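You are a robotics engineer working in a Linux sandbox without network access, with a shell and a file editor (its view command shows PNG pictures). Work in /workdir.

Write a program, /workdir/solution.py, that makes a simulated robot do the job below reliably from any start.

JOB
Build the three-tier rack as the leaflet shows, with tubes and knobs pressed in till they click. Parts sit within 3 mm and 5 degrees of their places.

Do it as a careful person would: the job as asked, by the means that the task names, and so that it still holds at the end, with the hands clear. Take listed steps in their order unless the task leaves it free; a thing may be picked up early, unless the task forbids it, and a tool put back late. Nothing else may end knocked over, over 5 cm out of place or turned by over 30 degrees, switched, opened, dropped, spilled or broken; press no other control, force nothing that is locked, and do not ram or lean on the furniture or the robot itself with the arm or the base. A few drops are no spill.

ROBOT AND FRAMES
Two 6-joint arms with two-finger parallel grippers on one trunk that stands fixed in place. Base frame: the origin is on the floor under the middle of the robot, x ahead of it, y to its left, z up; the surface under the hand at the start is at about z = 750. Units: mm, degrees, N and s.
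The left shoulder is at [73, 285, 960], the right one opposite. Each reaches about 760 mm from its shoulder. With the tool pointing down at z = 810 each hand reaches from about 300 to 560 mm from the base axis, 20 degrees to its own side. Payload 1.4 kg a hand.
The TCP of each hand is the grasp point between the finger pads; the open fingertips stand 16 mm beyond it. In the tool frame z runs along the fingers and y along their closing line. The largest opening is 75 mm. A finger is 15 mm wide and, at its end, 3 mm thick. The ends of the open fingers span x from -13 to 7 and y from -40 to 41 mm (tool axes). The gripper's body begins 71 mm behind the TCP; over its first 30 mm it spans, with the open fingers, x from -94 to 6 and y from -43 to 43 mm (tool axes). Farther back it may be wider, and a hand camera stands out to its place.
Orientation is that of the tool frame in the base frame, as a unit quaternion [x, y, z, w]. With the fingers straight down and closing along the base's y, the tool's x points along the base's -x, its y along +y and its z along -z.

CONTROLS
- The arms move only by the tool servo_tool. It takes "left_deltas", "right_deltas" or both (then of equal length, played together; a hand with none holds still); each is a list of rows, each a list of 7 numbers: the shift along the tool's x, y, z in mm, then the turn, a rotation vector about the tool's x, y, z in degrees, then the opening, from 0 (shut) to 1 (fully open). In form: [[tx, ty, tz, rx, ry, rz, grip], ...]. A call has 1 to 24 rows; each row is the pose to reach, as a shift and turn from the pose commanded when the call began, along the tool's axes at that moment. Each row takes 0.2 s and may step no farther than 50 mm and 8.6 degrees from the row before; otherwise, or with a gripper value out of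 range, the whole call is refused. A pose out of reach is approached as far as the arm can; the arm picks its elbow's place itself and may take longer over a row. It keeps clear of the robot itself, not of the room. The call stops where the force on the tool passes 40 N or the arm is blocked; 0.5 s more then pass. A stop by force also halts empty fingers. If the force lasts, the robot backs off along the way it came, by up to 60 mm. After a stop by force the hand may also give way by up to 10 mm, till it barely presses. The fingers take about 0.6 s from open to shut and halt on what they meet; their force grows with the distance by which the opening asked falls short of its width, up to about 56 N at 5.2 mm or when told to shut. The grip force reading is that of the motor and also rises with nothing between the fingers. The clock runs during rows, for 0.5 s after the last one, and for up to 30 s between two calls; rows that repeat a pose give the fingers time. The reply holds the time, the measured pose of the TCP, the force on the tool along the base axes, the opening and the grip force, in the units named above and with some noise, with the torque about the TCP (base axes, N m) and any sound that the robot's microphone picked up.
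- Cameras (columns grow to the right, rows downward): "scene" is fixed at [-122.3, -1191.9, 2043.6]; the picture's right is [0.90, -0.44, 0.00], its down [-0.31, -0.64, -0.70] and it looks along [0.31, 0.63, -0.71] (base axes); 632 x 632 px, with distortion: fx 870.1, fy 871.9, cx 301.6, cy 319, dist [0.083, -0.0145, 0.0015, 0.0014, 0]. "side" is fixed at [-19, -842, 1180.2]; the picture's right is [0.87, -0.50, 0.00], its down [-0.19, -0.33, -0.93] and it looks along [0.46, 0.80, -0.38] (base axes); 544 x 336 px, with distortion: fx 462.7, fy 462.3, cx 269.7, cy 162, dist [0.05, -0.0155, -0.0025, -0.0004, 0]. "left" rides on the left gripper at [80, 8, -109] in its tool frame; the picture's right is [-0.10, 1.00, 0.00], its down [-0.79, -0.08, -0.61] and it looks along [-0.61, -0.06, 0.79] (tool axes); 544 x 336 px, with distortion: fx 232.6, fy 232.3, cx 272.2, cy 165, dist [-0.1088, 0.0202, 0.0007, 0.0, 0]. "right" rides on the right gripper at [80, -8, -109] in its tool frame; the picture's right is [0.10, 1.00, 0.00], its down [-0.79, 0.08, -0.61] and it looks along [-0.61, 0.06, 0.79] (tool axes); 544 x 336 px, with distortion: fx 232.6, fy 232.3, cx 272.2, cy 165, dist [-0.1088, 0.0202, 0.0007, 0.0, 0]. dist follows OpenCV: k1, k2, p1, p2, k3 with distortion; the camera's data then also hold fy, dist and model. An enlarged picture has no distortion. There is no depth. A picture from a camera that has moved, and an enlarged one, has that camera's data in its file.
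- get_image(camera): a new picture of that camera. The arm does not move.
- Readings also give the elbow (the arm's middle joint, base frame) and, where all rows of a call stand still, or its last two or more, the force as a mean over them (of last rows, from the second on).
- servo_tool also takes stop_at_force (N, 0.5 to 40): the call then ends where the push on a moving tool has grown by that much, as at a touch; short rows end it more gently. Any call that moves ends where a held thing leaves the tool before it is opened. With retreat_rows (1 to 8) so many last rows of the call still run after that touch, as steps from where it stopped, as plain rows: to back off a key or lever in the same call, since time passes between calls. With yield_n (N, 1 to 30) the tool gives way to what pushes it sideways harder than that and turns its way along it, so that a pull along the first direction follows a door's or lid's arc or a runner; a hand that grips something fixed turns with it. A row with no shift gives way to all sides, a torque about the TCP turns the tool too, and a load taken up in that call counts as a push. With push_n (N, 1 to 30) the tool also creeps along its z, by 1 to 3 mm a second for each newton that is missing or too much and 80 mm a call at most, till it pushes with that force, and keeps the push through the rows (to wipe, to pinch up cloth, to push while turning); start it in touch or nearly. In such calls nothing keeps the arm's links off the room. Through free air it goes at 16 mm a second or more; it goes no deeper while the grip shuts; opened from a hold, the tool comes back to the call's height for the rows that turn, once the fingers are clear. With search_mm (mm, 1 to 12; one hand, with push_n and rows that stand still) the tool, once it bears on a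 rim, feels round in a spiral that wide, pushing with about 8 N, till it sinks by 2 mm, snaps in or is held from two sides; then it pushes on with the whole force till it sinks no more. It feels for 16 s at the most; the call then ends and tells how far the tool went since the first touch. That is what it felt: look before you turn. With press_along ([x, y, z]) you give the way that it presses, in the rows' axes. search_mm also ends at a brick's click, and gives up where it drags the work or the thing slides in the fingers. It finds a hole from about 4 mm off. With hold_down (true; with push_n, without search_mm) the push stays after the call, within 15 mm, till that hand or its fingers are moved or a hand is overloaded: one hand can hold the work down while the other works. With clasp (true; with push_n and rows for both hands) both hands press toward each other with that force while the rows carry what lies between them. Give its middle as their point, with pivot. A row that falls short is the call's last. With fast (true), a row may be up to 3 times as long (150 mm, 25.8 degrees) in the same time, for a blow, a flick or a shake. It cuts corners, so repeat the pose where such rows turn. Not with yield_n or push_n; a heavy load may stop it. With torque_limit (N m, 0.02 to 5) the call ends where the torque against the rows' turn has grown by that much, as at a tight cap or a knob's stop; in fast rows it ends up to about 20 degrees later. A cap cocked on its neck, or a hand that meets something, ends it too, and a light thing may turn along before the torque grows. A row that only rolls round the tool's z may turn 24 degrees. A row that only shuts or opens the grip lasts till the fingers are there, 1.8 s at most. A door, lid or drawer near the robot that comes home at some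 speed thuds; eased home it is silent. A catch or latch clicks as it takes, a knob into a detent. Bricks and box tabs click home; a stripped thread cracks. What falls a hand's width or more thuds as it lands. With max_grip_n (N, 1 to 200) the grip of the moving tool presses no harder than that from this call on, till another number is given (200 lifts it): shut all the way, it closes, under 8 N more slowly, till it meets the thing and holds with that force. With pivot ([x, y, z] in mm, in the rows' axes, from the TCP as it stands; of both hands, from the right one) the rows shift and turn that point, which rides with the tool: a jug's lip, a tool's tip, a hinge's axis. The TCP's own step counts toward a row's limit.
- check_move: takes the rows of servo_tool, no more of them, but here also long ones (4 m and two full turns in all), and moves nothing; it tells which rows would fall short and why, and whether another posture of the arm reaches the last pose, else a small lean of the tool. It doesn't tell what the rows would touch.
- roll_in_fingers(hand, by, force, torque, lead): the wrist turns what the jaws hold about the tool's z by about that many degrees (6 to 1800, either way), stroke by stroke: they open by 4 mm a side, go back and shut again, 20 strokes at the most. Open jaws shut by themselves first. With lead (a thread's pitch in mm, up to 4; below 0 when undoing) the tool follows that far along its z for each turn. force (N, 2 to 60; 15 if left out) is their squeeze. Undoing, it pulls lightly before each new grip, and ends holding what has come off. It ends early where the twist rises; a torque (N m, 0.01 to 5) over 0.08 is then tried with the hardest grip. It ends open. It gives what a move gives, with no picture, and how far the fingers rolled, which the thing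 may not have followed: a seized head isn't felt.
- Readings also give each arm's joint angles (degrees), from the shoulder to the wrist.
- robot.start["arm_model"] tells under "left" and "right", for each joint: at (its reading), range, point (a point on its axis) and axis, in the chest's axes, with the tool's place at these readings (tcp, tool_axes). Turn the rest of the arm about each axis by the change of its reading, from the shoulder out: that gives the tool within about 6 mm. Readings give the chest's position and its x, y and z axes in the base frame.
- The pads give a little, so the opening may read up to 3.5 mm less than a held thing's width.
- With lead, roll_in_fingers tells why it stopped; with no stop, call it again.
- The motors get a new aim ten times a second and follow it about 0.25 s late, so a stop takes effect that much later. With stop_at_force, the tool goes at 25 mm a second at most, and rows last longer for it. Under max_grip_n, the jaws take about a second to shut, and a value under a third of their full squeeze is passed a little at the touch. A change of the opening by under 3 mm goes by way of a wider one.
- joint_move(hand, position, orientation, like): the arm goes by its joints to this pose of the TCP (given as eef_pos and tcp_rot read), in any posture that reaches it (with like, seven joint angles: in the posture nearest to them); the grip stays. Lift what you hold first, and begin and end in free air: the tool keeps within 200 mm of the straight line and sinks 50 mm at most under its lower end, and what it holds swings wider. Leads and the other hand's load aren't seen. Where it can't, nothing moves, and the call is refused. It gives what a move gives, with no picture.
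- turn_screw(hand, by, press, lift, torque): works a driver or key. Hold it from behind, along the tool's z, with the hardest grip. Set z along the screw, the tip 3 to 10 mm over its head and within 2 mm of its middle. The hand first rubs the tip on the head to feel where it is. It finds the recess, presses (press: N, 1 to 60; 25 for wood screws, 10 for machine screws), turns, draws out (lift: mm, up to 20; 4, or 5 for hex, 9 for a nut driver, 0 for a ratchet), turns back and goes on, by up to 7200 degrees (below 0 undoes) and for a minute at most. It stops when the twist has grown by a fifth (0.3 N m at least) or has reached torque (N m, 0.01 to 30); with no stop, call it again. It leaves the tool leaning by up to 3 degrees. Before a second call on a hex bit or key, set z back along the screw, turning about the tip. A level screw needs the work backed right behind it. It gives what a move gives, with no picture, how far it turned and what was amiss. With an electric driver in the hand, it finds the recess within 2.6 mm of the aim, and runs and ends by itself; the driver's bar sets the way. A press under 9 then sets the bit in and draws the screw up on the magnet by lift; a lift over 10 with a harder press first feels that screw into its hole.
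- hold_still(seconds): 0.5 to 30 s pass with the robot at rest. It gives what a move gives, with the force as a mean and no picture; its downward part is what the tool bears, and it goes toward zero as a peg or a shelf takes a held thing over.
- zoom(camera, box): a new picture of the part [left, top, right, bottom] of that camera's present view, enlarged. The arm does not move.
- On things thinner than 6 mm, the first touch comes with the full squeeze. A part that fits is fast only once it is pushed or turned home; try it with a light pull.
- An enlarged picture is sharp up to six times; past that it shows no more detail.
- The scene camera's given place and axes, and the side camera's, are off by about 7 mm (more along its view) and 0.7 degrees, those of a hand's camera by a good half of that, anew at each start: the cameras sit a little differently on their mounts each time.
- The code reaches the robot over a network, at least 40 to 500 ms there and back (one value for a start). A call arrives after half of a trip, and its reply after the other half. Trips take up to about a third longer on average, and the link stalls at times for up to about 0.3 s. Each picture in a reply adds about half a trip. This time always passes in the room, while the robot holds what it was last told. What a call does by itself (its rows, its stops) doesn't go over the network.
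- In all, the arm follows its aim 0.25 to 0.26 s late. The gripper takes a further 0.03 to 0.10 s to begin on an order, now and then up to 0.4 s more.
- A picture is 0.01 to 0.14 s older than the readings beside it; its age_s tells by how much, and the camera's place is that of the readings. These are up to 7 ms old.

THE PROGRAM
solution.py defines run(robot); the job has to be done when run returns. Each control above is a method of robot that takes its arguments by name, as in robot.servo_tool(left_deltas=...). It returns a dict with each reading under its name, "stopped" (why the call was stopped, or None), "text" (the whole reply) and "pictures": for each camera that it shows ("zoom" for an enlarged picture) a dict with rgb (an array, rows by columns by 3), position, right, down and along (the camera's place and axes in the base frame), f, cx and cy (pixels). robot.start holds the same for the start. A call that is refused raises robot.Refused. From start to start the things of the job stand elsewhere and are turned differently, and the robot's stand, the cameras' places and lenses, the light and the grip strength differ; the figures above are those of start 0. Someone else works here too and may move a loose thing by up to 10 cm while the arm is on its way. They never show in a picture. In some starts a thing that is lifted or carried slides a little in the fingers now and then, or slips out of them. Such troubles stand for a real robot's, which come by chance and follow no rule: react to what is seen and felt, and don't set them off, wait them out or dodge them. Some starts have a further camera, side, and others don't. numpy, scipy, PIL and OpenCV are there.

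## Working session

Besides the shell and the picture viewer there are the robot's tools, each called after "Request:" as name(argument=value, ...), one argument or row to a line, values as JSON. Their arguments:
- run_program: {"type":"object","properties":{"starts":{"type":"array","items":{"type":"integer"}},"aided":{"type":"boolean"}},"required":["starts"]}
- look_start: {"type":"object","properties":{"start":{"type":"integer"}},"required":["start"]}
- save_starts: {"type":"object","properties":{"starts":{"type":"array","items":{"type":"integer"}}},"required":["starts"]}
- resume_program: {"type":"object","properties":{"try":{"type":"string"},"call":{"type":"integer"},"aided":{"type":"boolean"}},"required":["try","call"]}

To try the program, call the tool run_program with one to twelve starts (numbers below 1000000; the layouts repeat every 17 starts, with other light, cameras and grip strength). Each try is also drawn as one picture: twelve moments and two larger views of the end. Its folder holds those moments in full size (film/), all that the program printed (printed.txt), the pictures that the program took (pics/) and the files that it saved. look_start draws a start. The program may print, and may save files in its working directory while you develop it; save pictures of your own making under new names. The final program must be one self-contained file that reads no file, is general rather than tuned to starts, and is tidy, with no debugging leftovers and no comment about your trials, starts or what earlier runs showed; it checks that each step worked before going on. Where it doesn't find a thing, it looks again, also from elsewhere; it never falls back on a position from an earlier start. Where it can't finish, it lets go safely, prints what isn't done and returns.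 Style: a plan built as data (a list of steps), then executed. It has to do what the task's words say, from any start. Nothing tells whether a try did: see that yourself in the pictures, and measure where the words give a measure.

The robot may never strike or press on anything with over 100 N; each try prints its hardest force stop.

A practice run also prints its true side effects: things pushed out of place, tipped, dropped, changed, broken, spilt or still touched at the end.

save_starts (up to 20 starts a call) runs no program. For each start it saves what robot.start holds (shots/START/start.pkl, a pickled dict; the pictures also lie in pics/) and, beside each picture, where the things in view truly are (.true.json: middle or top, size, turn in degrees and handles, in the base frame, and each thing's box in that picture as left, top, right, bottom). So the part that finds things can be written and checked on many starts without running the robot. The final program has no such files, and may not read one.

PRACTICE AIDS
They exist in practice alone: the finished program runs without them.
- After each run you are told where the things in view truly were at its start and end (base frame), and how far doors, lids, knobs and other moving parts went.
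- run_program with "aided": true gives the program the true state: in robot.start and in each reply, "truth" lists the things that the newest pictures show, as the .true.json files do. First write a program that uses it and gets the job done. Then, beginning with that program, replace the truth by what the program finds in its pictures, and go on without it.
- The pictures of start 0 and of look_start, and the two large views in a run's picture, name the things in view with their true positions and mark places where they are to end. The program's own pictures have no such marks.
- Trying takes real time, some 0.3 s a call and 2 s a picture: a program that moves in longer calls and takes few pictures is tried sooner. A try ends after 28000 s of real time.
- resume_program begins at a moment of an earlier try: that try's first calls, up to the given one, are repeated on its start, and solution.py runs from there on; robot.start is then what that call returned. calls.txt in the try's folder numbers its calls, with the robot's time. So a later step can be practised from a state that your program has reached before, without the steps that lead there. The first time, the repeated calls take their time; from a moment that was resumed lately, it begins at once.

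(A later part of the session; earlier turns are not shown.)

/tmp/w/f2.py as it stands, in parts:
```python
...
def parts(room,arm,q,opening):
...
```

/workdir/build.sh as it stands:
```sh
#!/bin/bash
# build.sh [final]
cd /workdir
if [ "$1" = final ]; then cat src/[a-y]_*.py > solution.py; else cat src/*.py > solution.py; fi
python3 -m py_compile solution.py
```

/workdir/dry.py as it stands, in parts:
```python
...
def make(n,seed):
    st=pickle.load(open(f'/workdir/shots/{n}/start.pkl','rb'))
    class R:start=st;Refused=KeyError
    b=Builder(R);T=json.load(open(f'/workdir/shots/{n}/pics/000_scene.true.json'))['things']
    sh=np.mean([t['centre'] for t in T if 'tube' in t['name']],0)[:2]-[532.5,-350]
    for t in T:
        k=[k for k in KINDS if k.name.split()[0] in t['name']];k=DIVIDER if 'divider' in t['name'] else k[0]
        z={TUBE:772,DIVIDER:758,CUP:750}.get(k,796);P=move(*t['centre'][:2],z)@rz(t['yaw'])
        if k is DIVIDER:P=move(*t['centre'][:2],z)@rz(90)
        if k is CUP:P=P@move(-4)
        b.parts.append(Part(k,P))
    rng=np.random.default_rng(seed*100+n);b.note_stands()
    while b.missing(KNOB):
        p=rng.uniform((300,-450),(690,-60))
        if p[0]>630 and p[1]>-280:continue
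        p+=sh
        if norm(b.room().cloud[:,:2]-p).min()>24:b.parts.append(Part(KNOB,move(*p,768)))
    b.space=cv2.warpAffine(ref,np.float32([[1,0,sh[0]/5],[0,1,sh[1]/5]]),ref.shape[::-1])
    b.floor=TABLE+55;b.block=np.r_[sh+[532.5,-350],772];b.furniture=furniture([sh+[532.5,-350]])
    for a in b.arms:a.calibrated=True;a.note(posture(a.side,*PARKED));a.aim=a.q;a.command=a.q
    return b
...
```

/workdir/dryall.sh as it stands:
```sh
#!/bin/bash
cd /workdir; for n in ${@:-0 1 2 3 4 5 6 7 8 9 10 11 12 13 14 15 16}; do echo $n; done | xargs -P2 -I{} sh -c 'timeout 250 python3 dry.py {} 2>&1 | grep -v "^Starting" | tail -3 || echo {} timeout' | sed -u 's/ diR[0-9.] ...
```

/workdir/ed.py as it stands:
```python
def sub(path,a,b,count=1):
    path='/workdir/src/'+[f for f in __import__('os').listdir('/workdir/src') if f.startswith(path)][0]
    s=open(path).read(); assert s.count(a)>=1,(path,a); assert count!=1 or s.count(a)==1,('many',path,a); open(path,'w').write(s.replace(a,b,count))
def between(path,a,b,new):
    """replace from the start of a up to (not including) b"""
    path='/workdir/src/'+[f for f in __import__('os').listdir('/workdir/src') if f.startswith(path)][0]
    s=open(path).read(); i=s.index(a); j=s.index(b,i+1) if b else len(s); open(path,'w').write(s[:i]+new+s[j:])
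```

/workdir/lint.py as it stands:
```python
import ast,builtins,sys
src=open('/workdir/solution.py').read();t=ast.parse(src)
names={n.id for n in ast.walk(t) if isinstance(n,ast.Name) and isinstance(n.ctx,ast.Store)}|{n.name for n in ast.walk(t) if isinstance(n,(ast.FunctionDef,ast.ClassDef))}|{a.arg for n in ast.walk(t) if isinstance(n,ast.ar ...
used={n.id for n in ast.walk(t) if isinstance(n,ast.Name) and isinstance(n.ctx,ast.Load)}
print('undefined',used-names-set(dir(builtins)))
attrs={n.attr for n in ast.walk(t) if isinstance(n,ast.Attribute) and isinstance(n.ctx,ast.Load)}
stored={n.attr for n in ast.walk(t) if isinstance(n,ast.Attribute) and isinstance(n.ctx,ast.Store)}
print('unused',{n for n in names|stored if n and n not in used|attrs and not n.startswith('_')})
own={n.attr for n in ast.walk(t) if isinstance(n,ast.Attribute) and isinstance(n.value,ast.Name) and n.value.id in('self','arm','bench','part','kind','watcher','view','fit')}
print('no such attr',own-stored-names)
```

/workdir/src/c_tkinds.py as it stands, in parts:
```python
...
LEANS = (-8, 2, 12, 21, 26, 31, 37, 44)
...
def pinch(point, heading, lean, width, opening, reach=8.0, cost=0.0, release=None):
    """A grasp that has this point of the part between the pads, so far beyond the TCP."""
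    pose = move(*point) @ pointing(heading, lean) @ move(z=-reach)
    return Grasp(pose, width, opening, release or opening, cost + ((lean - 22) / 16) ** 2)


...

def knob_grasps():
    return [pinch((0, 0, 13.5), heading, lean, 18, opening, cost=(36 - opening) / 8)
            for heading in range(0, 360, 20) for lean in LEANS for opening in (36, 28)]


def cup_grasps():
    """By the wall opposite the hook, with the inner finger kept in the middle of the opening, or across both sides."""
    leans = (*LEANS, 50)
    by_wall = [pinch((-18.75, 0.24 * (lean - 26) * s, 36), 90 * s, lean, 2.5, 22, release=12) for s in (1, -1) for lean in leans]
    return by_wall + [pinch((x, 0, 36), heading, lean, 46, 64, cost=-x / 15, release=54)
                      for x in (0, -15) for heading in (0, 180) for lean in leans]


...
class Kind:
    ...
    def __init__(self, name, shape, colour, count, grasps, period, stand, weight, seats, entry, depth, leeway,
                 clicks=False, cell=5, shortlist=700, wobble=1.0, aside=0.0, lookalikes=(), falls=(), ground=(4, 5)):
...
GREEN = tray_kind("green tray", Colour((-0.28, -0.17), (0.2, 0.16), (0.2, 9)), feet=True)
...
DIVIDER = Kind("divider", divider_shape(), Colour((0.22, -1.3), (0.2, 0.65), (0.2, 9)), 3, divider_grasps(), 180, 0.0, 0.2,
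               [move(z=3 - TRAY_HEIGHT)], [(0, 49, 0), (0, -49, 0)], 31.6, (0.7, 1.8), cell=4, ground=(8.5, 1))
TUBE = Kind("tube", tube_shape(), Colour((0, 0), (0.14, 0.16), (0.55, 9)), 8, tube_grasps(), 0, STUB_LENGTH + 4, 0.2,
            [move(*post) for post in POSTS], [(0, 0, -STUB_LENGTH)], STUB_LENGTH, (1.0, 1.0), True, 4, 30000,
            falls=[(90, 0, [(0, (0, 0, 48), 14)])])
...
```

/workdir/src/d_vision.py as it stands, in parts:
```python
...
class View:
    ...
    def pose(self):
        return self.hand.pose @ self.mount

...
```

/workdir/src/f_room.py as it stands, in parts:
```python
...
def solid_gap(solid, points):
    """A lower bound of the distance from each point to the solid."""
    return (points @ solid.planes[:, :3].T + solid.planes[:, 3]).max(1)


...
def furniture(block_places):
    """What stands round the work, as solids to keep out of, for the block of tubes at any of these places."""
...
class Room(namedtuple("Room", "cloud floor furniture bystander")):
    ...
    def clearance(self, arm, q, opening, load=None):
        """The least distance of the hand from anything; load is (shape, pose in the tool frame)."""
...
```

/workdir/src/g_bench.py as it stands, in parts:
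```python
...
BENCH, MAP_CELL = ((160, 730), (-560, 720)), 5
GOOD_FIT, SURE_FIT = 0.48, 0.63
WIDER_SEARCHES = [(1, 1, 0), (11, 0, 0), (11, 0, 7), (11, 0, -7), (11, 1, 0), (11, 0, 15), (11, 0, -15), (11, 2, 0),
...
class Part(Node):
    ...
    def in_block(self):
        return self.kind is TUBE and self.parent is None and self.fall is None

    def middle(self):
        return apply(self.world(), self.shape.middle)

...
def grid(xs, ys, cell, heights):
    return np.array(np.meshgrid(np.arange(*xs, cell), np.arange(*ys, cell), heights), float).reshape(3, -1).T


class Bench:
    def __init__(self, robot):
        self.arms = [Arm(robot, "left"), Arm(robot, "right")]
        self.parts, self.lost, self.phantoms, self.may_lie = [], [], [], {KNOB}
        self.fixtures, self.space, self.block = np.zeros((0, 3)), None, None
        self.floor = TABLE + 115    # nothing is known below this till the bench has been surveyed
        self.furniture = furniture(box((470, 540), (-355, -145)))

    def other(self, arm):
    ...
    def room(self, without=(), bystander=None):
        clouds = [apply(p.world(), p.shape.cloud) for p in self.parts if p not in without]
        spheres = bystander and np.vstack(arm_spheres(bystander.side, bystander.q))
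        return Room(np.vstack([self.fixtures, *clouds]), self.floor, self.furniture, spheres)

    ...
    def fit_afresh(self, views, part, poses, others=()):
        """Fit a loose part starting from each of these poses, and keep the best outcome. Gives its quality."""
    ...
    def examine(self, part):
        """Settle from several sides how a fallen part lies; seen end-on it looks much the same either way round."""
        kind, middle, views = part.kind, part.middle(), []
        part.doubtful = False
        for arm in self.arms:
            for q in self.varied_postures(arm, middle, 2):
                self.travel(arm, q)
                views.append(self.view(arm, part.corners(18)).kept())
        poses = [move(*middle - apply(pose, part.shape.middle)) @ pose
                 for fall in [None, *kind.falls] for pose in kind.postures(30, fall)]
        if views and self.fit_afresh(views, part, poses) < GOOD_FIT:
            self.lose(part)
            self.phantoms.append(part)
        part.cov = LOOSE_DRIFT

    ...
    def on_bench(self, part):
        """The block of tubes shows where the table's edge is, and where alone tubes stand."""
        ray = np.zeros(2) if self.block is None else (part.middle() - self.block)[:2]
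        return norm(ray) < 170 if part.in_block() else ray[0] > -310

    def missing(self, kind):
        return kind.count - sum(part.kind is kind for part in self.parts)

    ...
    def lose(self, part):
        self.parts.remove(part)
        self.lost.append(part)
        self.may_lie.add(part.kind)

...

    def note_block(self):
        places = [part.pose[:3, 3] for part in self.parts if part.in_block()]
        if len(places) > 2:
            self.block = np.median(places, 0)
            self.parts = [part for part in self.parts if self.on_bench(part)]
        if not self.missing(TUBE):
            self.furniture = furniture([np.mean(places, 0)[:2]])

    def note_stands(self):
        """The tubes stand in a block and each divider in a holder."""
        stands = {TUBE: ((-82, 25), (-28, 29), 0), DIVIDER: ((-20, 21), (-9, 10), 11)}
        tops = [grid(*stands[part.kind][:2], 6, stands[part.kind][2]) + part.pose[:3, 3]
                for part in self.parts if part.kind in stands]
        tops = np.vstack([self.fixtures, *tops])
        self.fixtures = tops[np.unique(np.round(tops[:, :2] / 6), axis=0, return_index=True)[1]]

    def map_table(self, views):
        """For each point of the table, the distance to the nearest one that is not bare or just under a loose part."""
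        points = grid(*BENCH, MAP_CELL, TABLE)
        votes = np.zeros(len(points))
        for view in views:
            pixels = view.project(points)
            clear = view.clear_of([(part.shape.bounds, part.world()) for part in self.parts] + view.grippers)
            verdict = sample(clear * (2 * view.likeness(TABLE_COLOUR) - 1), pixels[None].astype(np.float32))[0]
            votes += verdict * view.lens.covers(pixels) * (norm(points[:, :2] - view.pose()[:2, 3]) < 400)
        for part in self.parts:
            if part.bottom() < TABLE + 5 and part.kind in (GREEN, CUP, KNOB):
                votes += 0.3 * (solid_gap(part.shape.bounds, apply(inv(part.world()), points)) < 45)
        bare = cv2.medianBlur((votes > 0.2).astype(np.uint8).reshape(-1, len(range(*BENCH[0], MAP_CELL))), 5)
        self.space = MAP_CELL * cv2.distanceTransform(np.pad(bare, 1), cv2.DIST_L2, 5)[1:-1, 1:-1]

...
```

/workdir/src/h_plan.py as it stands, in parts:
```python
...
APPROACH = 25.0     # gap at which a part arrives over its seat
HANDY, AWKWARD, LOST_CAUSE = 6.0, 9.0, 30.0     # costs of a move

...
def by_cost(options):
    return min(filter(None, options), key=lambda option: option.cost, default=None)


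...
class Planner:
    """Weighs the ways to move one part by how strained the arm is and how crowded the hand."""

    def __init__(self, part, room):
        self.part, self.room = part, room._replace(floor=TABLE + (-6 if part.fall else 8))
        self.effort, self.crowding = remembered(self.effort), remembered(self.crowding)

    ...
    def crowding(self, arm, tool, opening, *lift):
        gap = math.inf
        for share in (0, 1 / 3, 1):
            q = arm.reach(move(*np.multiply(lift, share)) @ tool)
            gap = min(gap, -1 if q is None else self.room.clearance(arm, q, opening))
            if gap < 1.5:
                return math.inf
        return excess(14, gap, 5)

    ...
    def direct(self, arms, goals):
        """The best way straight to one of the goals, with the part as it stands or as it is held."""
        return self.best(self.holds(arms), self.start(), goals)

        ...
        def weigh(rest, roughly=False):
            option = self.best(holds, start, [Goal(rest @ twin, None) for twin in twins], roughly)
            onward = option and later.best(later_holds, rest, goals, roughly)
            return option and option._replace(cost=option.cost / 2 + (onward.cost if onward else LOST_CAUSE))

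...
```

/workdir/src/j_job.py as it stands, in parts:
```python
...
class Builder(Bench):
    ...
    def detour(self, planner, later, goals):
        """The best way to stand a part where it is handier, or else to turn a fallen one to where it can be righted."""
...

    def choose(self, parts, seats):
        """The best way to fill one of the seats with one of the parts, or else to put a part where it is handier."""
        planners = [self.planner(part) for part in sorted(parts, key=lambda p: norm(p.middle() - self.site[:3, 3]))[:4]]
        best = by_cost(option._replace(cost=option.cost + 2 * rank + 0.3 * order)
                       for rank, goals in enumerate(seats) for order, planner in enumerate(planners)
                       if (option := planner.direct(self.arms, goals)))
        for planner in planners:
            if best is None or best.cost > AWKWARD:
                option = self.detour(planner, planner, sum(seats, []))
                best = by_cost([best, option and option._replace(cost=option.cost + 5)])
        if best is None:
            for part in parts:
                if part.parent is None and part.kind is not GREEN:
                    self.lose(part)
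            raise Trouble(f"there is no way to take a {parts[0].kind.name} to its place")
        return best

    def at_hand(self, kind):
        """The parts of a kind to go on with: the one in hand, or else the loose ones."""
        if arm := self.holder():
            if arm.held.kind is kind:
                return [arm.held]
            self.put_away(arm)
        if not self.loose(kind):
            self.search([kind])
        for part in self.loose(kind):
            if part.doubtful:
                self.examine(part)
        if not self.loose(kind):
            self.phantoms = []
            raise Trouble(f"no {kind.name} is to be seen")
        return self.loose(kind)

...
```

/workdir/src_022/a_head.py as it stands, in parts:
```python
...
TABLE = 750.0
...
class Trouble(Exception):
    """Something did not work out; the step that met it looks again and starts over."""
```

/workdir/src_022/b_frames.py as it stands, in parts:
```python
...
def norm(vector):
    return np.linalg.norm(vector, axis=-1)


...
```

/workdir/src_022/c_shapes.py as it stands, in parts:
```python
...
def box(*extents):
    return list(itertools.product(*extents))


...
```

```bash
cd /workdir; cat src/d_vision.py
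```

```text
# ---------------------------------------------------------------- seeing

class Node:
    """A pose relative to a parent (None is the base frame), with its uncertainty.

    drift is the uncertainty added before each look, for what may have happened since the last one.
    """

    def __init__(self, pose, cov, drift=0.0, parent=None):
        self.pose, self.cov, self.drift, self.parent = pose, cov, drift, parent

    def world(self):
        return self.parent.world() @ self.pose if self.parent else self.pose

    def lineage(self):
        return [self] + (self.parent.lineage() if self.parent else [])


def snapshot(nodes):
    return [(node, node.pose, node.cov) for node in nodes]


def restore(states):
    for node, pose, cov in states:
        node.pose, node.cov = pose, cov


def sigmoid(x):
    return 0.5 + 0.5 * np.tanh(x / 2)


class Lens:
    def __init__(self, picture):
        self.size = np.array(picture["rgb"].shape[1::-1])
        self.focal = np.array([picture["f"], picture.get("fy", picture["f"])], np.float32)
        self.centre = np.array([picture["cx"], picture["cy"]], np.float32)
        self.distortion = picture.get("dist")

    def pixels(self, points):
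        """Where points given in the camera's frame appear."""
        xy = points[..., :2] / np.maximum(points[..., 2:], 1)
        if self.distortion is not None:
            k1, k2, p1, p2 = (float(k) for k in self.distortion[:4])
            x, y = xy[..., 0], xy[..., 1]
            r2 = np.minimum(x * x + y * y, 3)
            gain = 1 + r2 * (k1 + k2 * r2) + 2 * (p1 * y + p2 * x)
            xy = np.stack([x * gain + p2 * r2, y * gain + p1 * r2], -1)
        return xy * self.focal + self.centre

    def covers(self, pixels, border=3):
        return ((pixels > border) & (pixels < self.size - 1 - border)).all(-1)


class View:
    """A picture with the hand that took it, the camera's place on that hand and the grippers in sight."""

    def __init__(self, picture, hand, mount, grippers=(), balance=None):
        self.lens, self.hand, self.mount, self.grippers = Lens(picture), hand, mount, list(grippers)
        self.image = cv2.GaussianBlur(picture["rgb"].astype(np.float32), (0, 0), 0.7)
        self.light = self.image.mean(2)
        self.ambient = cv2.GaussianBlur(self.light, (0, 0), 6) + 20
        logs = np.log(self.image + 6)
        tint = logs[..., ::2] - logs[..., 1:2]
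        self.cast, self.grey = balance or self.table_look(tint)
        self.tint, self.contours = tint - self.cast, None

    def table_look(self, tint):
        """The colour cast and the table's lightness: most of the bright and pale pixels belong to the grey table."""
        pale = tint[::3, ::3][self.light[::3, ::3] > np.median(self.light)]
        counts, a, b = np.histogram2d(*pale.T, bins=40, range=[(-0.3, 0.3)] * 2)
        i, j = np.unravel_index(cv2.GaussianBlur(counts, (0, 0), 2).argmax(), counts.shape)
        cast = np.array([a[i:i + 2].mean(), b[j:j + 2].mean()], np.float32)
        grey = self.light[(norm(tint - cast) < 0.1) & (self.light > 0.3 * np.percentile(self.light, 98))]
        return cast, np.percentile(grey if len(grey) > 500 else self.light, 65)

    def kept(self):
        """Make it stay as it is when the hand moves on."""
        self.hand, self.contours = Node(self.hand.pose, self.hand.cov), None
        return self

    def pose(self):
        return self.hand.pose @ self.mount

    def project(self, points):
        return self.lens.pixels(apply(inv(self.pose()), points))

    def likeness(self, colour):
        """For each pixel, from 0 to 1, how much it looks like this colour."""
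        match = sigmoid(6 * (1 - norm((self.tint - np.float32(colour.tint)) / np.float32(colour.leeway))))
        shade = self.light / self.grey
        return match * sigmoid((shade - colour.shade[0]) / 0.05) * sigmoid((colour.shade[1] - shade) / 0.05)

    def slopes(self, pixels, normals, reach):
        """Edge contrast along each normal, in whole pixels from -reach to reach."""
        steps = np.arange(-reach - 0.5, reach + 1, dtype=np.float32)[None, :, None]
        line = (pixels[:, None] + steps * normals[:, None]).astype(np.float32)
        across = (normals[:, None, ::-1] * [1.2, -1.2]).astype(np.float32)
        colours = sum(sample(self.image, line + k * across) for k in (-1, 0, 1)) / 3
        change = np.diff(colours, axis=1)
        shade = change.mean(2)
        tint = change - shade[..., None]
        return np.sqrt(shade ** 2 + 3 * (tint ** 2).sum(2)) / sample(self.ambient, line[:, 1:])

    def contour_maps(self):
        """For eight directions, how near each pixel is to an edge with that normal."""
        if self.contours is None:
            dx, dy = (cv2.Sobel(self.image, -1, *order) / (8 * self.ambient[..., None]) for order in ((1, 0), (0, 1)))
            slopes = []
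            for k in range(8):
                change = dx * math.cos(k * math.pi / 8) + dy * math.sin(k * math.pi / 8)
                shade = change.mean(2)
                slopes.append(np.sqrt(shade ** 2 + 3 * ((change - shade[..., None]) ** 2).sum(2)))
            knee = max(0.025, 3 * float(np.median(slopes[0])))
            clean = [np.maximum(slopes[k] - 1.3 * slopes[k - 4], 0) for k in range(8)]
            self.contours = np.array([cv2.GaussianBlur(cv2.dilate(s / (s + knee), np.ones((3, 3))), (0, 0), 1)
                                      for s in clean])
        return self.contours

    def clear_of(self, solids):
        """1 for the pixels that show none of these solids, else 0."""
        mask = np.ones(self.light.shape, np.uint8)
        for solid, pose in solids:
            corners = apply(inv(self.pose()) @ pose, solid.corners)
            outline = np.linspace(corners[:, None], corners[None], 5).reshape(-1, 3)
            outline = outline[outline[:, 2] > 0.45 * norm(outline)]
            if len(outline) > 2:
                cv2.fillConvexPoly(mask, cv2.convexHull(self.lens.pixels(outline).astype(np.int32)), 0)
        return cv2.erode(mask, np.ones((5, 5))).astype(np.float32)


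def sample(image, pixels):
    return cv2.remap(image, pixels[..., 0], pixels[..., 1], cv2.INTER_LINEAR, borderMode=cv2.BORDER_REPLICATE)


def hidden(points, eye, solids, slack=0.35):
    """Which points have one of the solids between them and the eye."""
    result = np.zeros(len(points), bool)
    rays = eye - points
    for solid, pose in solids:
        towards = apply(pose, solid.middle) - points
        share = np.clip((towards * rays).sum(1) / (rays * rays).sum(1), 0, 1)
        near = np.flatnonzero((norm(towards - share[:, None] * rays) < solid.radius + 1) & ~result)
        if len(near):
            planes = solid.planes @ inv(pose)
            height = points[near] @ planes[:, :3].T + planes[:, 3] + slack
            rate = rays[near] @ planes[:, :3].T + 1e-9
            cut = -height / rate
            result[near] = np.where(rate > 0, cut, 1).min(1) > np.where(rate < 0, cut, 0).max(1)
    return result


def solids_of(parts):
    return [(solid, pose) for part in parts for pose in [part.world()] for solid in part.shape.solids]


def outline(shape, pose, eye):
    """The edge points that a shape doesn't hide itself, their tangents and their weights; creases often don't show."""
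    points, tangents = shape.edges(apply(inv(pose), eye))
    world = apply(pose, points)
    beyond = world + 2.5 * (world - eye) / norm(world - eye)[:, None]
    covered, crease = np.split(hidden(np.vstack([world, beyond]), eye, [(solid, pose) for solid in shape.solids]), 2)
    return points[~covered], tangents[~covered], np.where(crease, 0.3, 1.0)[~covered]


class Trace:
    """The edges of one part in one view: where they should be, and the contrast around them."""

    def __init__(self, view, part, others):
        self.view, self.part = view, part
        pose, eye = part.world(), view.pose()[:3, 3]
        points, tangents, weights = outline(part.shape, pose, eye)
        world = apply(pose, points)
        keep = np.flatnonzero(world[:, 2] > part.sunk_to)
        self.whole = len(keep)
        keep = keep[view.lens.covers(view.project(world[keep]))]
        keep = keep[~hidden(world[keep], eye, others)]
        keep = keep[~hidden(world[keep], eye, view.grippers, -1.0)]
        self.points, self.tangents, self.weights = points[keep], tangents[keep], weights[keep]

    def linearise(self, nodes):
        """Find the pixels, the normals and how far the edges move along them as each node is nudged."""
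        view, pose = self.view, self.part.world()
        world = apply(pose, self.points)
        self.pixels = view.project(world)
        motion = np.stack([view.project(world + 0.1 * axis) - self.pixels for axis in np.eye(3)], 1) / 0.1
        run = np.einsum("ni,nij->nj", self.tangents @ pose[:3, :3].T, motion)
        self.normals = run[:, ::-1] * [-1, 1] / (norm(run)[:, None] + 1e-9)
        pull = np.einsum("nij,nj->ni", motion, self.normals)
        self.scale = float(np.median(norm(pull)))
        self.worth = self.weights * min(1, 50 / self.weights.sum())
        self.rows = np.zeros((len(world), 6 * len(nodes)))
        for node, sign in [(node, 1) for node in self.part.lineage()] + [(view.hand, -1)]:
            axes = node.parent.world()[:3, :3] if node.parent else np.eye(3)
            turn = np.cross(world - node.world()[:3, 3], pull) * RAD
            at = 6 * nodes.index(node)
            self.rows[:, at:at + 6] += sign * np.hstack([pull @ axes, turn @ axes])

    def measure(self, reach):
        """Note the strongest few edges along each normal."""
        self.reach = reach
        slope = self.view.slopes(self.pixels, self.normals, reach)
        knee = max(0.012, 2.5 * float(np.percentile(slope, 35)))
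        before, here, after = slope[:, :-2], slope[:, 1:-1], slope[:, 2:]
        peak = (here >= before) & (here > after)
        self.profile = np.where(peak, here ** 2 / (here ** 2 + knee ** 2), 0)
        places = np.arange(1 - reach, reach) + 0.5 * (before - after) / np.where(peak, before - 2 * here + after, -1e9)
        pull = self.profile * here ** 0.25
        strongest = np.argsort(-pull)[:, :7]
        self.places, self.strength, self.pull = (np.take_along_axis(a, strongest, 1) for a in (places, self.profile, pull))

    def match(self, expected, window):
        """The most likely edge near the expected place of each point: (place, strength)."""
        best = (self.pull * np.exp(-0.5 * ((self.places - expected[..., None]) / window) ** 2)).argmax(-1)
        rows = np.arange(len(self.points))
        return self.places[rows, best], self.strength[rows, best]

    def window(self, mm):
        return max(mm * self.scale, 0.6 + 0.5 * mm)

    def agreement(self, expected):
        """The share of the outline that lies on edges running its way, with all directions counting alike."""
        window = self.window(0.6)
        places, strength = self.match(expected, window / 2)
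        pixels = self.pixels + self.normals * expected[:, None]
        across = self.view.slopes(pixels, self.normals, 2).max(1)
        along = self.view.slopes(pixels, self.normals[:, ::-1] * [1, -1], 1).mean(1)
        found = (np.abs(places - expected) < window) & (strength > 0.4) & (across > 2.5 * along)
        direction = np.rint(np.arctan2(*self.normals.T) * 4 / math.pi).astype(int) % 4
        weights = self.weights / (np.bincount(direction, self.weights)[direction] + 6)
        return float(weights @ found / weights.sum())


def best_shift(traces, sigma, rank):
    """The shift of the whole outline that puts most of it on edges (or the runner-up, by rank)."""
    reach = traces[0].reach
    every = max(1, sum(len(t.points) for t in traces) // 160)
    normals = np.vstack([t.normals[::every] for t in traces]).astype(np.float32)
    blur = max(1.0, 0.7 * traces[0].scale)
    strength = np.vstack([(t.profile * t.weights[:, None])[::every] for t in traces])
    strength = cv2.GaussianBlur(strength, (int(3 * blur) * 2 + 1, 1), blur)
    steps = np.arange(2 - reach, reach - 1, max(1.0, 0.5 * blur), dtype=np.float32)
    shifts = np.stack(np.meshgrid(steps, steps), -1).reshape(-1, 2)
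    shifts = shifts[norm(shifts) < reach - 2]
    columns = np.rint(shifts @ normals.T).astype(int) + reach - 1
    score = strength[np.arange(len(normals)), columns].mean(1) * (1 - 0.03 * (norm(shifts) / sigma) ** 2)
    for _ in range(rank):
        score[norm(shifts - shifts[score.argmax()]) < 4 * blur] = -np.inf
    return shifts[score.argmax()]


class Fit:
    """Moves parts, what carries them and the cameras' hands till the outlines lie on the pictures' edges."""
    PASSES = (((3.0, 2.2), 1, 2), ((1.6, 1.1, 0.7), 40, 4), ((0.7, 0.5), 1, 3))    # windows, starts, rounds

    def __init__(self, views, parts, scenery=(), rank=0):
        self.views, self.parts, self.scenery = views, parts, [*parts, *(p for p in scenery if p not in parts)]
        self.nodes = list(dict.fromkeys([n for p in parts for n in p.lineage()] + [v.hand for v in views]))
        self.before, self.chance = snapshot(self.nodes), np.random.default_rng(0)
        self.prior = block_diag(*(node.cov + node.drift for node in self.nodes))
        self.information = np.linalg.inv(self.prior)
        self.trace()
        self.search(rank)
        for windows, starts, rounds in self.PASSES:
            for _ in range(rounds):
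                if self.refine(windows, starts) < 0.3 * windows[-1]:
                    break
        self.shares = {trace: trace.agreement(trace.rows @ self.step) for trace in self.traces}
        for i, node in enumerate(self.nodes):
            node.cov = self.posterior[6 * i:6 * i + 6, 6 * i:6 * i + 6]

    def trace(self):
        traces = [Trace(view, part, solids_of(p for p in self.scenery if p is not part))
                  for view in self.views for part in self.parts]
        self.traces = [trace for trace in traces if len(trace.points) >= 8]
        for trace in self.traces:
            trace.linearise(self.nodes)

    def moved(self):
        return np.concatenate([offset(node.pose, pose) for node, pose, _ in self.before])

    def solve(self, findings, moved, starts=1):
        """Least-squares steps and their covariances for findings (trace, places, weights) with a row for each start."""
        hessian, gradient = np.tile(self.information, (starts, 1, 1)), np.tile(-self.information @ moved, (starts, 1))
        for trace, places, weights in findings:
            weights = np.atleast_2d(weights * trace.worth / max(0.5, 0.35 * trace.scale) ** 2)
            hessian += (trace.rows.T * weights[:, None]) @ trace.rows
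            gradient += (weights * places) @ trace.rows
        cov = np.linalg.inv(hessian)
        return np.einsum("sij,sj->si", cov, gradient), cov

    def take(self, step):
        for node, change in zip(self.nodes, step.reshape(-1, 6)):
            node.pose = nudge(node.pose, change)

    def search(self, rank):
        """Slide each rigid group of outlines over its picture, as far as its uncertainty allows."""
        groups, findings = {}, []
        for trace in self.traces:
            groups.setdefault((trace.view, trace.part.lineage()[-1]), []).append(trace)
        for traces in groups.values():
            sigma = max(np.percentile(np.sqrt(((t.rows @ self.prior) * t.rows).sum(1)), 80) for t in traces)
            for trace in traces:
                trace.measure(int(np.clip(3 * sigma, 4, 80)) + 2)
            shift = best_shift(traces, sigma, rank)
            findings += [(t, t.normals @ shift, 0.03) for t in traces]
        self.take(self.solve(findings, self.moved())[0][0])

    def refine(self, windows, starts):
        """Draw the outlines to the edges within ever narrower windows, and keep the best of several scattered starts.

        Gives how far they moved.
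        """
        self.trace()
        moved = self.moved()
        scatter = np.linalg.cholesky(self.solve([(t, 0, 0.0006) for t in self.traces], moved)[1][0])
        steps = self.chance.normal(size=(starts, len(moved))) @ scatter.T * np.linspace(0, 1.5, starts)[:, None]
        for trace in self.traces:
            trace.measure(int(2.5 * trace.window(windows[0] + 2 * (starts > 1))) + 3)
        for mm in np.repeat(windows, 2):
            findings = []
            for trace in self.traces:
                expected, window = steps @ trace.rows.T, trace.window(mm)
                places, strength = trace.match(expected, window)
                findings.append((trace, places, strength / (1 + ((places - expected) / window) ** 2 / 2) ** 2))
            steps, cov = self.solve(findings, moved, starts)
        doubt = (((moved + steps) @ self.information) * (moved + steps)).sum(1)
        best = np.argmax(sum(weights @ trace.worth for trace, _, weights in findings) - 0.25 * doubt)
        self.step, self.posterior = steps[best], cov[best]
        self.take(self.step)
        return max([np.abs(trace.rows @ self.step).mean() / trace.scale for trace in self.traces], default=0.0)

    def quality(self, *parts):
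        """How well the outlines of these parts agree with the pictures, from 0 to 1."""
        traces = [trace for trace in self.traces if trace.part in parts]
        return sum(self.shares[t] * len(t.points) for t in traces) / (4 + sum(len(t.points) for t in traces))

    def shown(self, part):
        """The share of a part's outline that the best of the pictures shows."""
        return max([len(t.points) / t.whole for t in self.traces if t.part is part], default=0.0)

    def surprise(self):
        """By how many standard deviations the node that moved most did so."""
        moved = self.moved()
        return math.sqrt((moved * (self.information @ moved)).reshape(-1, 6).sum(1).max())


def colour_share(view, part):
    """How much of the part's area in the picture has the part's colour."""
    points = apply(part.world(), part.shape.inside)
    pixels = view.project(points)
    seen = view.lens.covers(pixels) & (points[:, 2] > part.sunk_to) & ~hidden(points, view.pose()[:3, 3], view.grippers, -1)
    if seen.sum() < 4:
        return 0.0
    return float(sample(view.likeness(part.kind.colour), pixels[seen][None].astype(np.float32)).mean())


def sightings(view, kind, postures, places, count):
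    """The best matches (score, pose) for a kind of part, tried in each posture at each place (x, y, z)."""
    shape, camera = kind.shape, view.pose()
    clear = view.clear_of(view.grippers)
    colour, contours = view.likeness(kind.colour) * clear, view.contour_maps()
    to_camera = camera[:3, :3].astype(np.float32)

    def spots(places, points):
        local = ((places - camera[:3, 3]) @ to_camera).astype(np.float32)[:, None] + (points @ to_camera).astype(np.float32)
        pixels = view.lens.pixels(local)
        x, y = np.clip(np.rint(pixels), 0, view.lens.size - 1).astype(int).transpose(2, 0, 1)
        return y, x, clear[y, x] * view.lens.covers(pixels)

    def colour_score(places, posture):
        y, x, seen = spots(places, apply(posture, shape.inside))
        return (colour[y, x] * seen).sum(1) / np.maximum(seen.sum(1), 0.7 * len(shape.inside))

    places = places[spots(places, apply(postures[0], shape.middle)[None])[2][:, 0] > 0]
    likely = np.max([colour_score(places, p) for p in postures[::max(1, len(postures) // 3)]], 0)
    order = np.argsort(-likely)[:kind.shortlist]
    places = places[order[likely[order] > 0.25]]
    scores = np.zeros((len(places), len(postures)))
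    tiles = np.unique(places[:, :2] // 120, axis=0, return_inverse=True)[1]
    for tile, (k, posture) in itertools.product(np.unique(tiles), enumerate(postures)):
        here = places[tiles == tile]
        pose = move(*here.mean(0)) @ posture
        points, tangents, weights = (a[::max(1, len(a) // 120)] for a in outline(shape, pose, camera[:3, 3]))
        run = view.project(apply(pose, points + tangents)) - view.project(apply(pose, points))
        bins = np.rint(np.arctan2(run[:, 0], -run[:, 1]) * 8 / math.pi).astype(int) % 8
        y, x, seen = spots(here, apply(posture, points))
        edges = (contours[bins, y, x] * seen) @ weights / np.maximum(seen @ weights, 0.7 * weights.sum())
        scores[tiles == tile, k] = edges * np.sqrt(colour_score(here, posture))
    found = []
    while len(found) < count and len(places) and scores.max() > 0.1:
        i, k = np.unravel_index(scores.argmax(), scores.shape)
        found.append((scores[i, k], move(*places[i]) @ postures[k]))
        close = norm(places - places[i]) < max(16, 0.3 * shape.radius)
        alike = [norm(offset(posture, postures[k])[3:]) < 25 for posture in postures]
        scores[np.ix_(close, alike)] = 0
    return found
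```

```bash
cd /workdir; cp -r src src_023; python3 - <<'E'
from ed import *
between('c_t','def knob_grasps','def cup_grasps','''def knob_grasps():
    """By the head; higher up and with a narrower opening where there is little room."""
    ways = [(13.5, 36, 0, LEANS), (13.5, 28, 1, LEANS), (16, 28, 3, (*LEANS[2::2], 48, 51))]
    return [pinch((0, 0, height), heading, lean, 18, opening, cost=cost)
            for height, opening, cost, leans in ways for heading in range(0, 360, 20) for lean in leans]


''')
between('g_','    def note_stands','    def map_table','''    def note_stands(self):
        """The tubes stand in a block and each divider in a holder."""
        holder = grid((-20, 21), (-9, 10), 6, TABLE + 19)
        tops = [holder + (*part.pose[:2, 3], 0) for part in self.parts if part.kind is DIVIDER]
        if places := [part.pose[:2, 3] for part in self.parts if part.in_block()]:
            low, high = np.min(places, 0) - (75, 20), np.max(places, 0) + 20
            tops.append(box(*np.linspace(low, high, 32).T, [TABLE + 22]))
        self.fixtures = np.vstack([self.fixtures, *tops])

''')
sub('g_','''        if views and self.fit_afresh(views, part, poses) < GOOD_FIT:''','''        if views and (self.fit_afresh(views, part, poses) < FAIR_FIT or not self.on_bench(part)):''')
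sub('g_','GOOD_FIT, SURE_FIT = 0.48, 0.63','GOOD_FIT, FAIR_FIT, SURE_FIT = 0.48, 0.53, 0.63')
sub('g_','''        """The block of tubes shows where the table's edge is, and where alone tubes stand."""
        ray = np.zeros(2) if self.block is None else (part.middle() - self.block)[:2]
''','''        """The block of tubes shows where the table's edge and the furniture are, and where alone tubes stand."""
        if self.furniture_known and min(solid_gap(solid, part.middle()[None]) for solid in self.furniture) < 0:
            return False
        ray = np.zeros(2) if self.block is None else (part.middle() - self.block)[:2]
''')
sub('g_','''        self.furniture = furniture(box((470, 540), (-355, -145)))
''','''        self.furniture, self.furniture_known = furniture(box((470, 540), (-355, -145))), False
''')
between('g_','    def note_block','    def note_stands','''    def note_block(self):
        places = [part.pose[:3, 3] for part in self.parts if part.in_block()]
        if len(places) > 2:
            self.block = np.median(places, 0)
            self.parts = [part for part in self.parts if self.on_bench(part)]
        if not self.missing(TUBE):
            self.furniture, self.furniture_known = furniture([np.mean(places, 0)[:2]]), True
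            self.parts = [part for part in self.parts if self.on_bench(part)]

''')
sub('h_','''    def __init__(self, part, room):
        self.part, self.room = part,''','''    def __init__(self, part, room, least_gap=SAFE_GAP):
        self.least_gap = least_gap
        self.part, self.room = part,''')
sub('h_','''            gap = min(gap, -1 if q is None else self.room.clearance(arm, q, opening))
            if gap < 1.5:''','''            gap = min(gap, -math.inf if q is None else self.room.clearance(arm, q, opening))
            if gap < self.least_gap:''')
sub('h_','''HANDY, AWKWARD''','''SAFE_GAP, BRUSHING_GAP = 1.5, -3.0      # the least room round the hand: as a rule, and where there is no other way
HANDY, AWKWARD''')
between('j_','    def choose(self','    def at_hand','''    def weigh(self, parts, seats, least_gap):
        """The best way to fill one of the seats with one of the parts, or else to put a part where it is handier."""
        nearest = sorted(parts, key=lambda part: norm(part.middle() - self.site[:3, 3]))[:4]
        planners = [Planner(part, self.room([part]), least_gap) for part in nearest]
        best = by_cost(option._replace(cost=option.cost + 2 * rank + 0.3 * order)
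                       for rank, goals in enumerate(seats) for order, planner in enumerate(planners)
                       if (option := planner.direct(self.arms, goals)))
        for planner in planners:
            if best is None or best.cost > AWKWARD:
                option = self.detour(planner, planner, sum(seats, []))
                best = by_cost([best, option and option._replace(cost=option.cost + 5)])
        return best

    def choose(self, parts, seats):
        """The next move for one of these parts. If there is none, they have to be looked for anew."""
        best = self.weigh(parts, seats, SAFE_GAP) or self.weigh(parts, seats, BRUSHING_GAP)
        if best is None:
            for part in parts:
                if part.parent is None and part.kind is not GREEN:
                    self.lose(part)
            raise Trouble(f"there is no way to take a {parts[0].kind.name} to its place")
        return best

''')
E
sed -i 's/    rng=np.random.default_rng(seed\*100+n);b.note_stands()/    rng=np.random.default_rng(seed*100+n);b.note_stands()\n    if seed==0:\n        for k in pickle.load(open("\/workdir\/knobs.pkl","rb"))[n]:\n            if k[3]<20:b.parts.append(Part(KNOB,move(*k[:2],k[2]-2)))/' dry.py
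./build.sh; python3 lint.py 2>&1 | tail -3; time ./dryall.sh 9 12 3 5 16 0
```

```text
undefined set()
unused {'fill_seat', 'found_rack', 'persistent_id', 'pics', 'lay_ready', 'persistent_load', 'clear_site', 'glob'}
no such attr set()
9 ok step 24 60s sim 834s site [ 340.    0.] 135 noview [] cuL5.0* cuR1.2* knL2.2* grL0.8* piL1.9 crL0.5 diR0.5 knR3.1 knR4.3 knL3.6 knR13.2* knR3.7 cuR1.0 cuL4.9 set()
12 ok step 24 67s sim 802s site [ 320.   90.] -30 noview [] grL0.8* cuL11.2* knL5.3* diR0.7 tuL0.1 tuR0.5 tuR0.1 tuR1.8 piL1.5 crL1.2 diR5.7* knL3.7 knL4.0 knR3.1 knR6.6 cuL6.1 cuR5.8 set()
5 ok step 24 39s sim 819s site [ 330.   10.] 150 noview [] grL0.7* piL1.5 crL1.4 diR0.6 knR3.5 knR3.2 knR3.1 knR7.6 cuL7.7 cuL37.5* cuL35.5* cuL8.0* cuR1.9 set()
3 ok step 24 48s sim 767s site [340. -10.] -45 noview [] grL0.9* cuL0.8* cuL5.1* piL1.8 crL2.2 diR0.4 knR4.1 knR5.2 knR4.4 knR9.0 cuR0.8 cuL4.9 set()
0 ok step 24 30s sim 805s site [340. -10.] 150 noview [] cuR2.7* cuR2.5* grL1.1* cuR3.5* piL1.4 crL2.0 diR0.6 knR3.1 knR3.7 knR3.3 knR3.9 cuR2.2 cuR2.4 set()
16 ok step 24 38s sim 774s site [ 360.    0.] -45 noview [] grL1.3* cuR2.2* cuL6.3* piL0.4 crL2.3 diR0.7 knR3.2 knR3.0 knR3.4 knR7.0 cuR1.9 cuL5.0 set()
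real	2m25.484s
user	4m42.355s
sys	0m0.755s
```

```bash
cd /workdir; V=1 python3 dry.py 5 | grep -v "tube\|divider" | cut -c1-190 | head -40
```

```text
site [ 330.   10.  796.] 150.0
======== STEP 0 clear_site cup 2
======== STEP 1 clear_site knob 2
======== STEP 2 found_rack green tray 0
PICK green tray at [ 371.   50.  773.] left cost 0.7 pick [ 428.1   71.3  783.5] hd -41 lean 21 place [ 382.    41.8  783.5] hd -30 lean 21 TABLE
======== STEP 3 lay_ready cup 2
======== STEP 4 lay_ready knob 2
======== STEP 10 fill_seat pink tray 0
PICK pink tray at [ 541.  328.  777.] left cost 1.5 pick [ 494.3  368.   783.8] hd 79 lean 12 place [ 383.    41.2  892.8] hd -30 lean 12 seat
======== STEP 16 fill_seat cream tray 1
PICK cream tray at [ 404.  356.  777.] left cost 1.4 pick [ 357.   394.8  783.5] hd 79 lean 21 place [  382.     41.8  1005.5] hd -30 lean 21 seat
======== STEP 18 fill_seat knob 2
PICK knob at [ 306.5 -109.5  768. ] right cost 3.5 pick [ 304.4 -113.1  785.9] hd 60 lean 31 place [ 420.9   -2.1 1038.4] hd 50 lean 31 seat
======== STEP 19 fill_seat knob 2
PICK knob at [483.4 -89.6 765.6] right cost 3.2 pick [481.3 -93.2 783.5] hd 60 lean 31 place [  272.8    83.4  1038.4] hd 50 lean 31 seat
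======== STEP 20 fill_seat knob 2
PICK knob at [ 329.7 -275.1  774. ] right cost 3.1 pick [ 327.  -277.4  792.2] hd 40 lean 26 place [ 381.5  -68.3 1038.7] hd 30 lean 26 seat
======== STEP 21 fill_seat knob 2
PICK knob at [ 683.4 -198.3  765.2] right cost 7.6 pick [ 677.8 -198.3  782. ] hd 0 lean 44 place [  232.9    14.7  1037.3] hd 50 lean 44 seat
======== STEP 22 fill_seat cup 2
PICK cup at [ 288.  453.  774.] left cost 7.7 pick [ 292.8  430.4  792.9] hd 102 lean 31 place [  230.1    67.7  1015.6] hd -30 lean 31 seat
======== STEP 23 fill_seat cup 2
PICK cup at [ 253.  295.  774.] left cost 37.5 pick [ 249.2  296.9  794. ] hd -26 lean 2 place [ 500.    89.7  794. ] hd 90 lean 2 TABLE
PICK cup at [ 500.   94.  770.] left cost 35.5 pick [ 500.    92.9  789.5] hd -90 lean 21 place [ 467.5  538.6  793.5] hd 30 lean 21 TABLE
PICK cup at [ 466.5  538.   770. ] left cost 8.0 pick [ 465.2  537.2  787.8] hd 30 lean 44 place [587.2 -40.2 791.8] hd -60 lean 44 TABLE
PICK cup at [588.  -41.5 770. ] right cost 1.9 pick [596.8 -62.7 788.9] hd 30 lean 31 place [ 428.1  -50.  1015.6] hd 60 lean 31 seat
5 ok step 24 38s sim 819s site [ 330.   10.] 150 noview [] grL0.7* diR0.3 tuR0.0 tuR0.0 tuR0.0 tuR0.1 piL1.5 diR3.5 tuR0.1 tuR0.0 tuR0.0 tuR0.0 crL1.4 diR0.6 knR3.5 knR3.2 knR3.1 knR7.6 cuL7
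```

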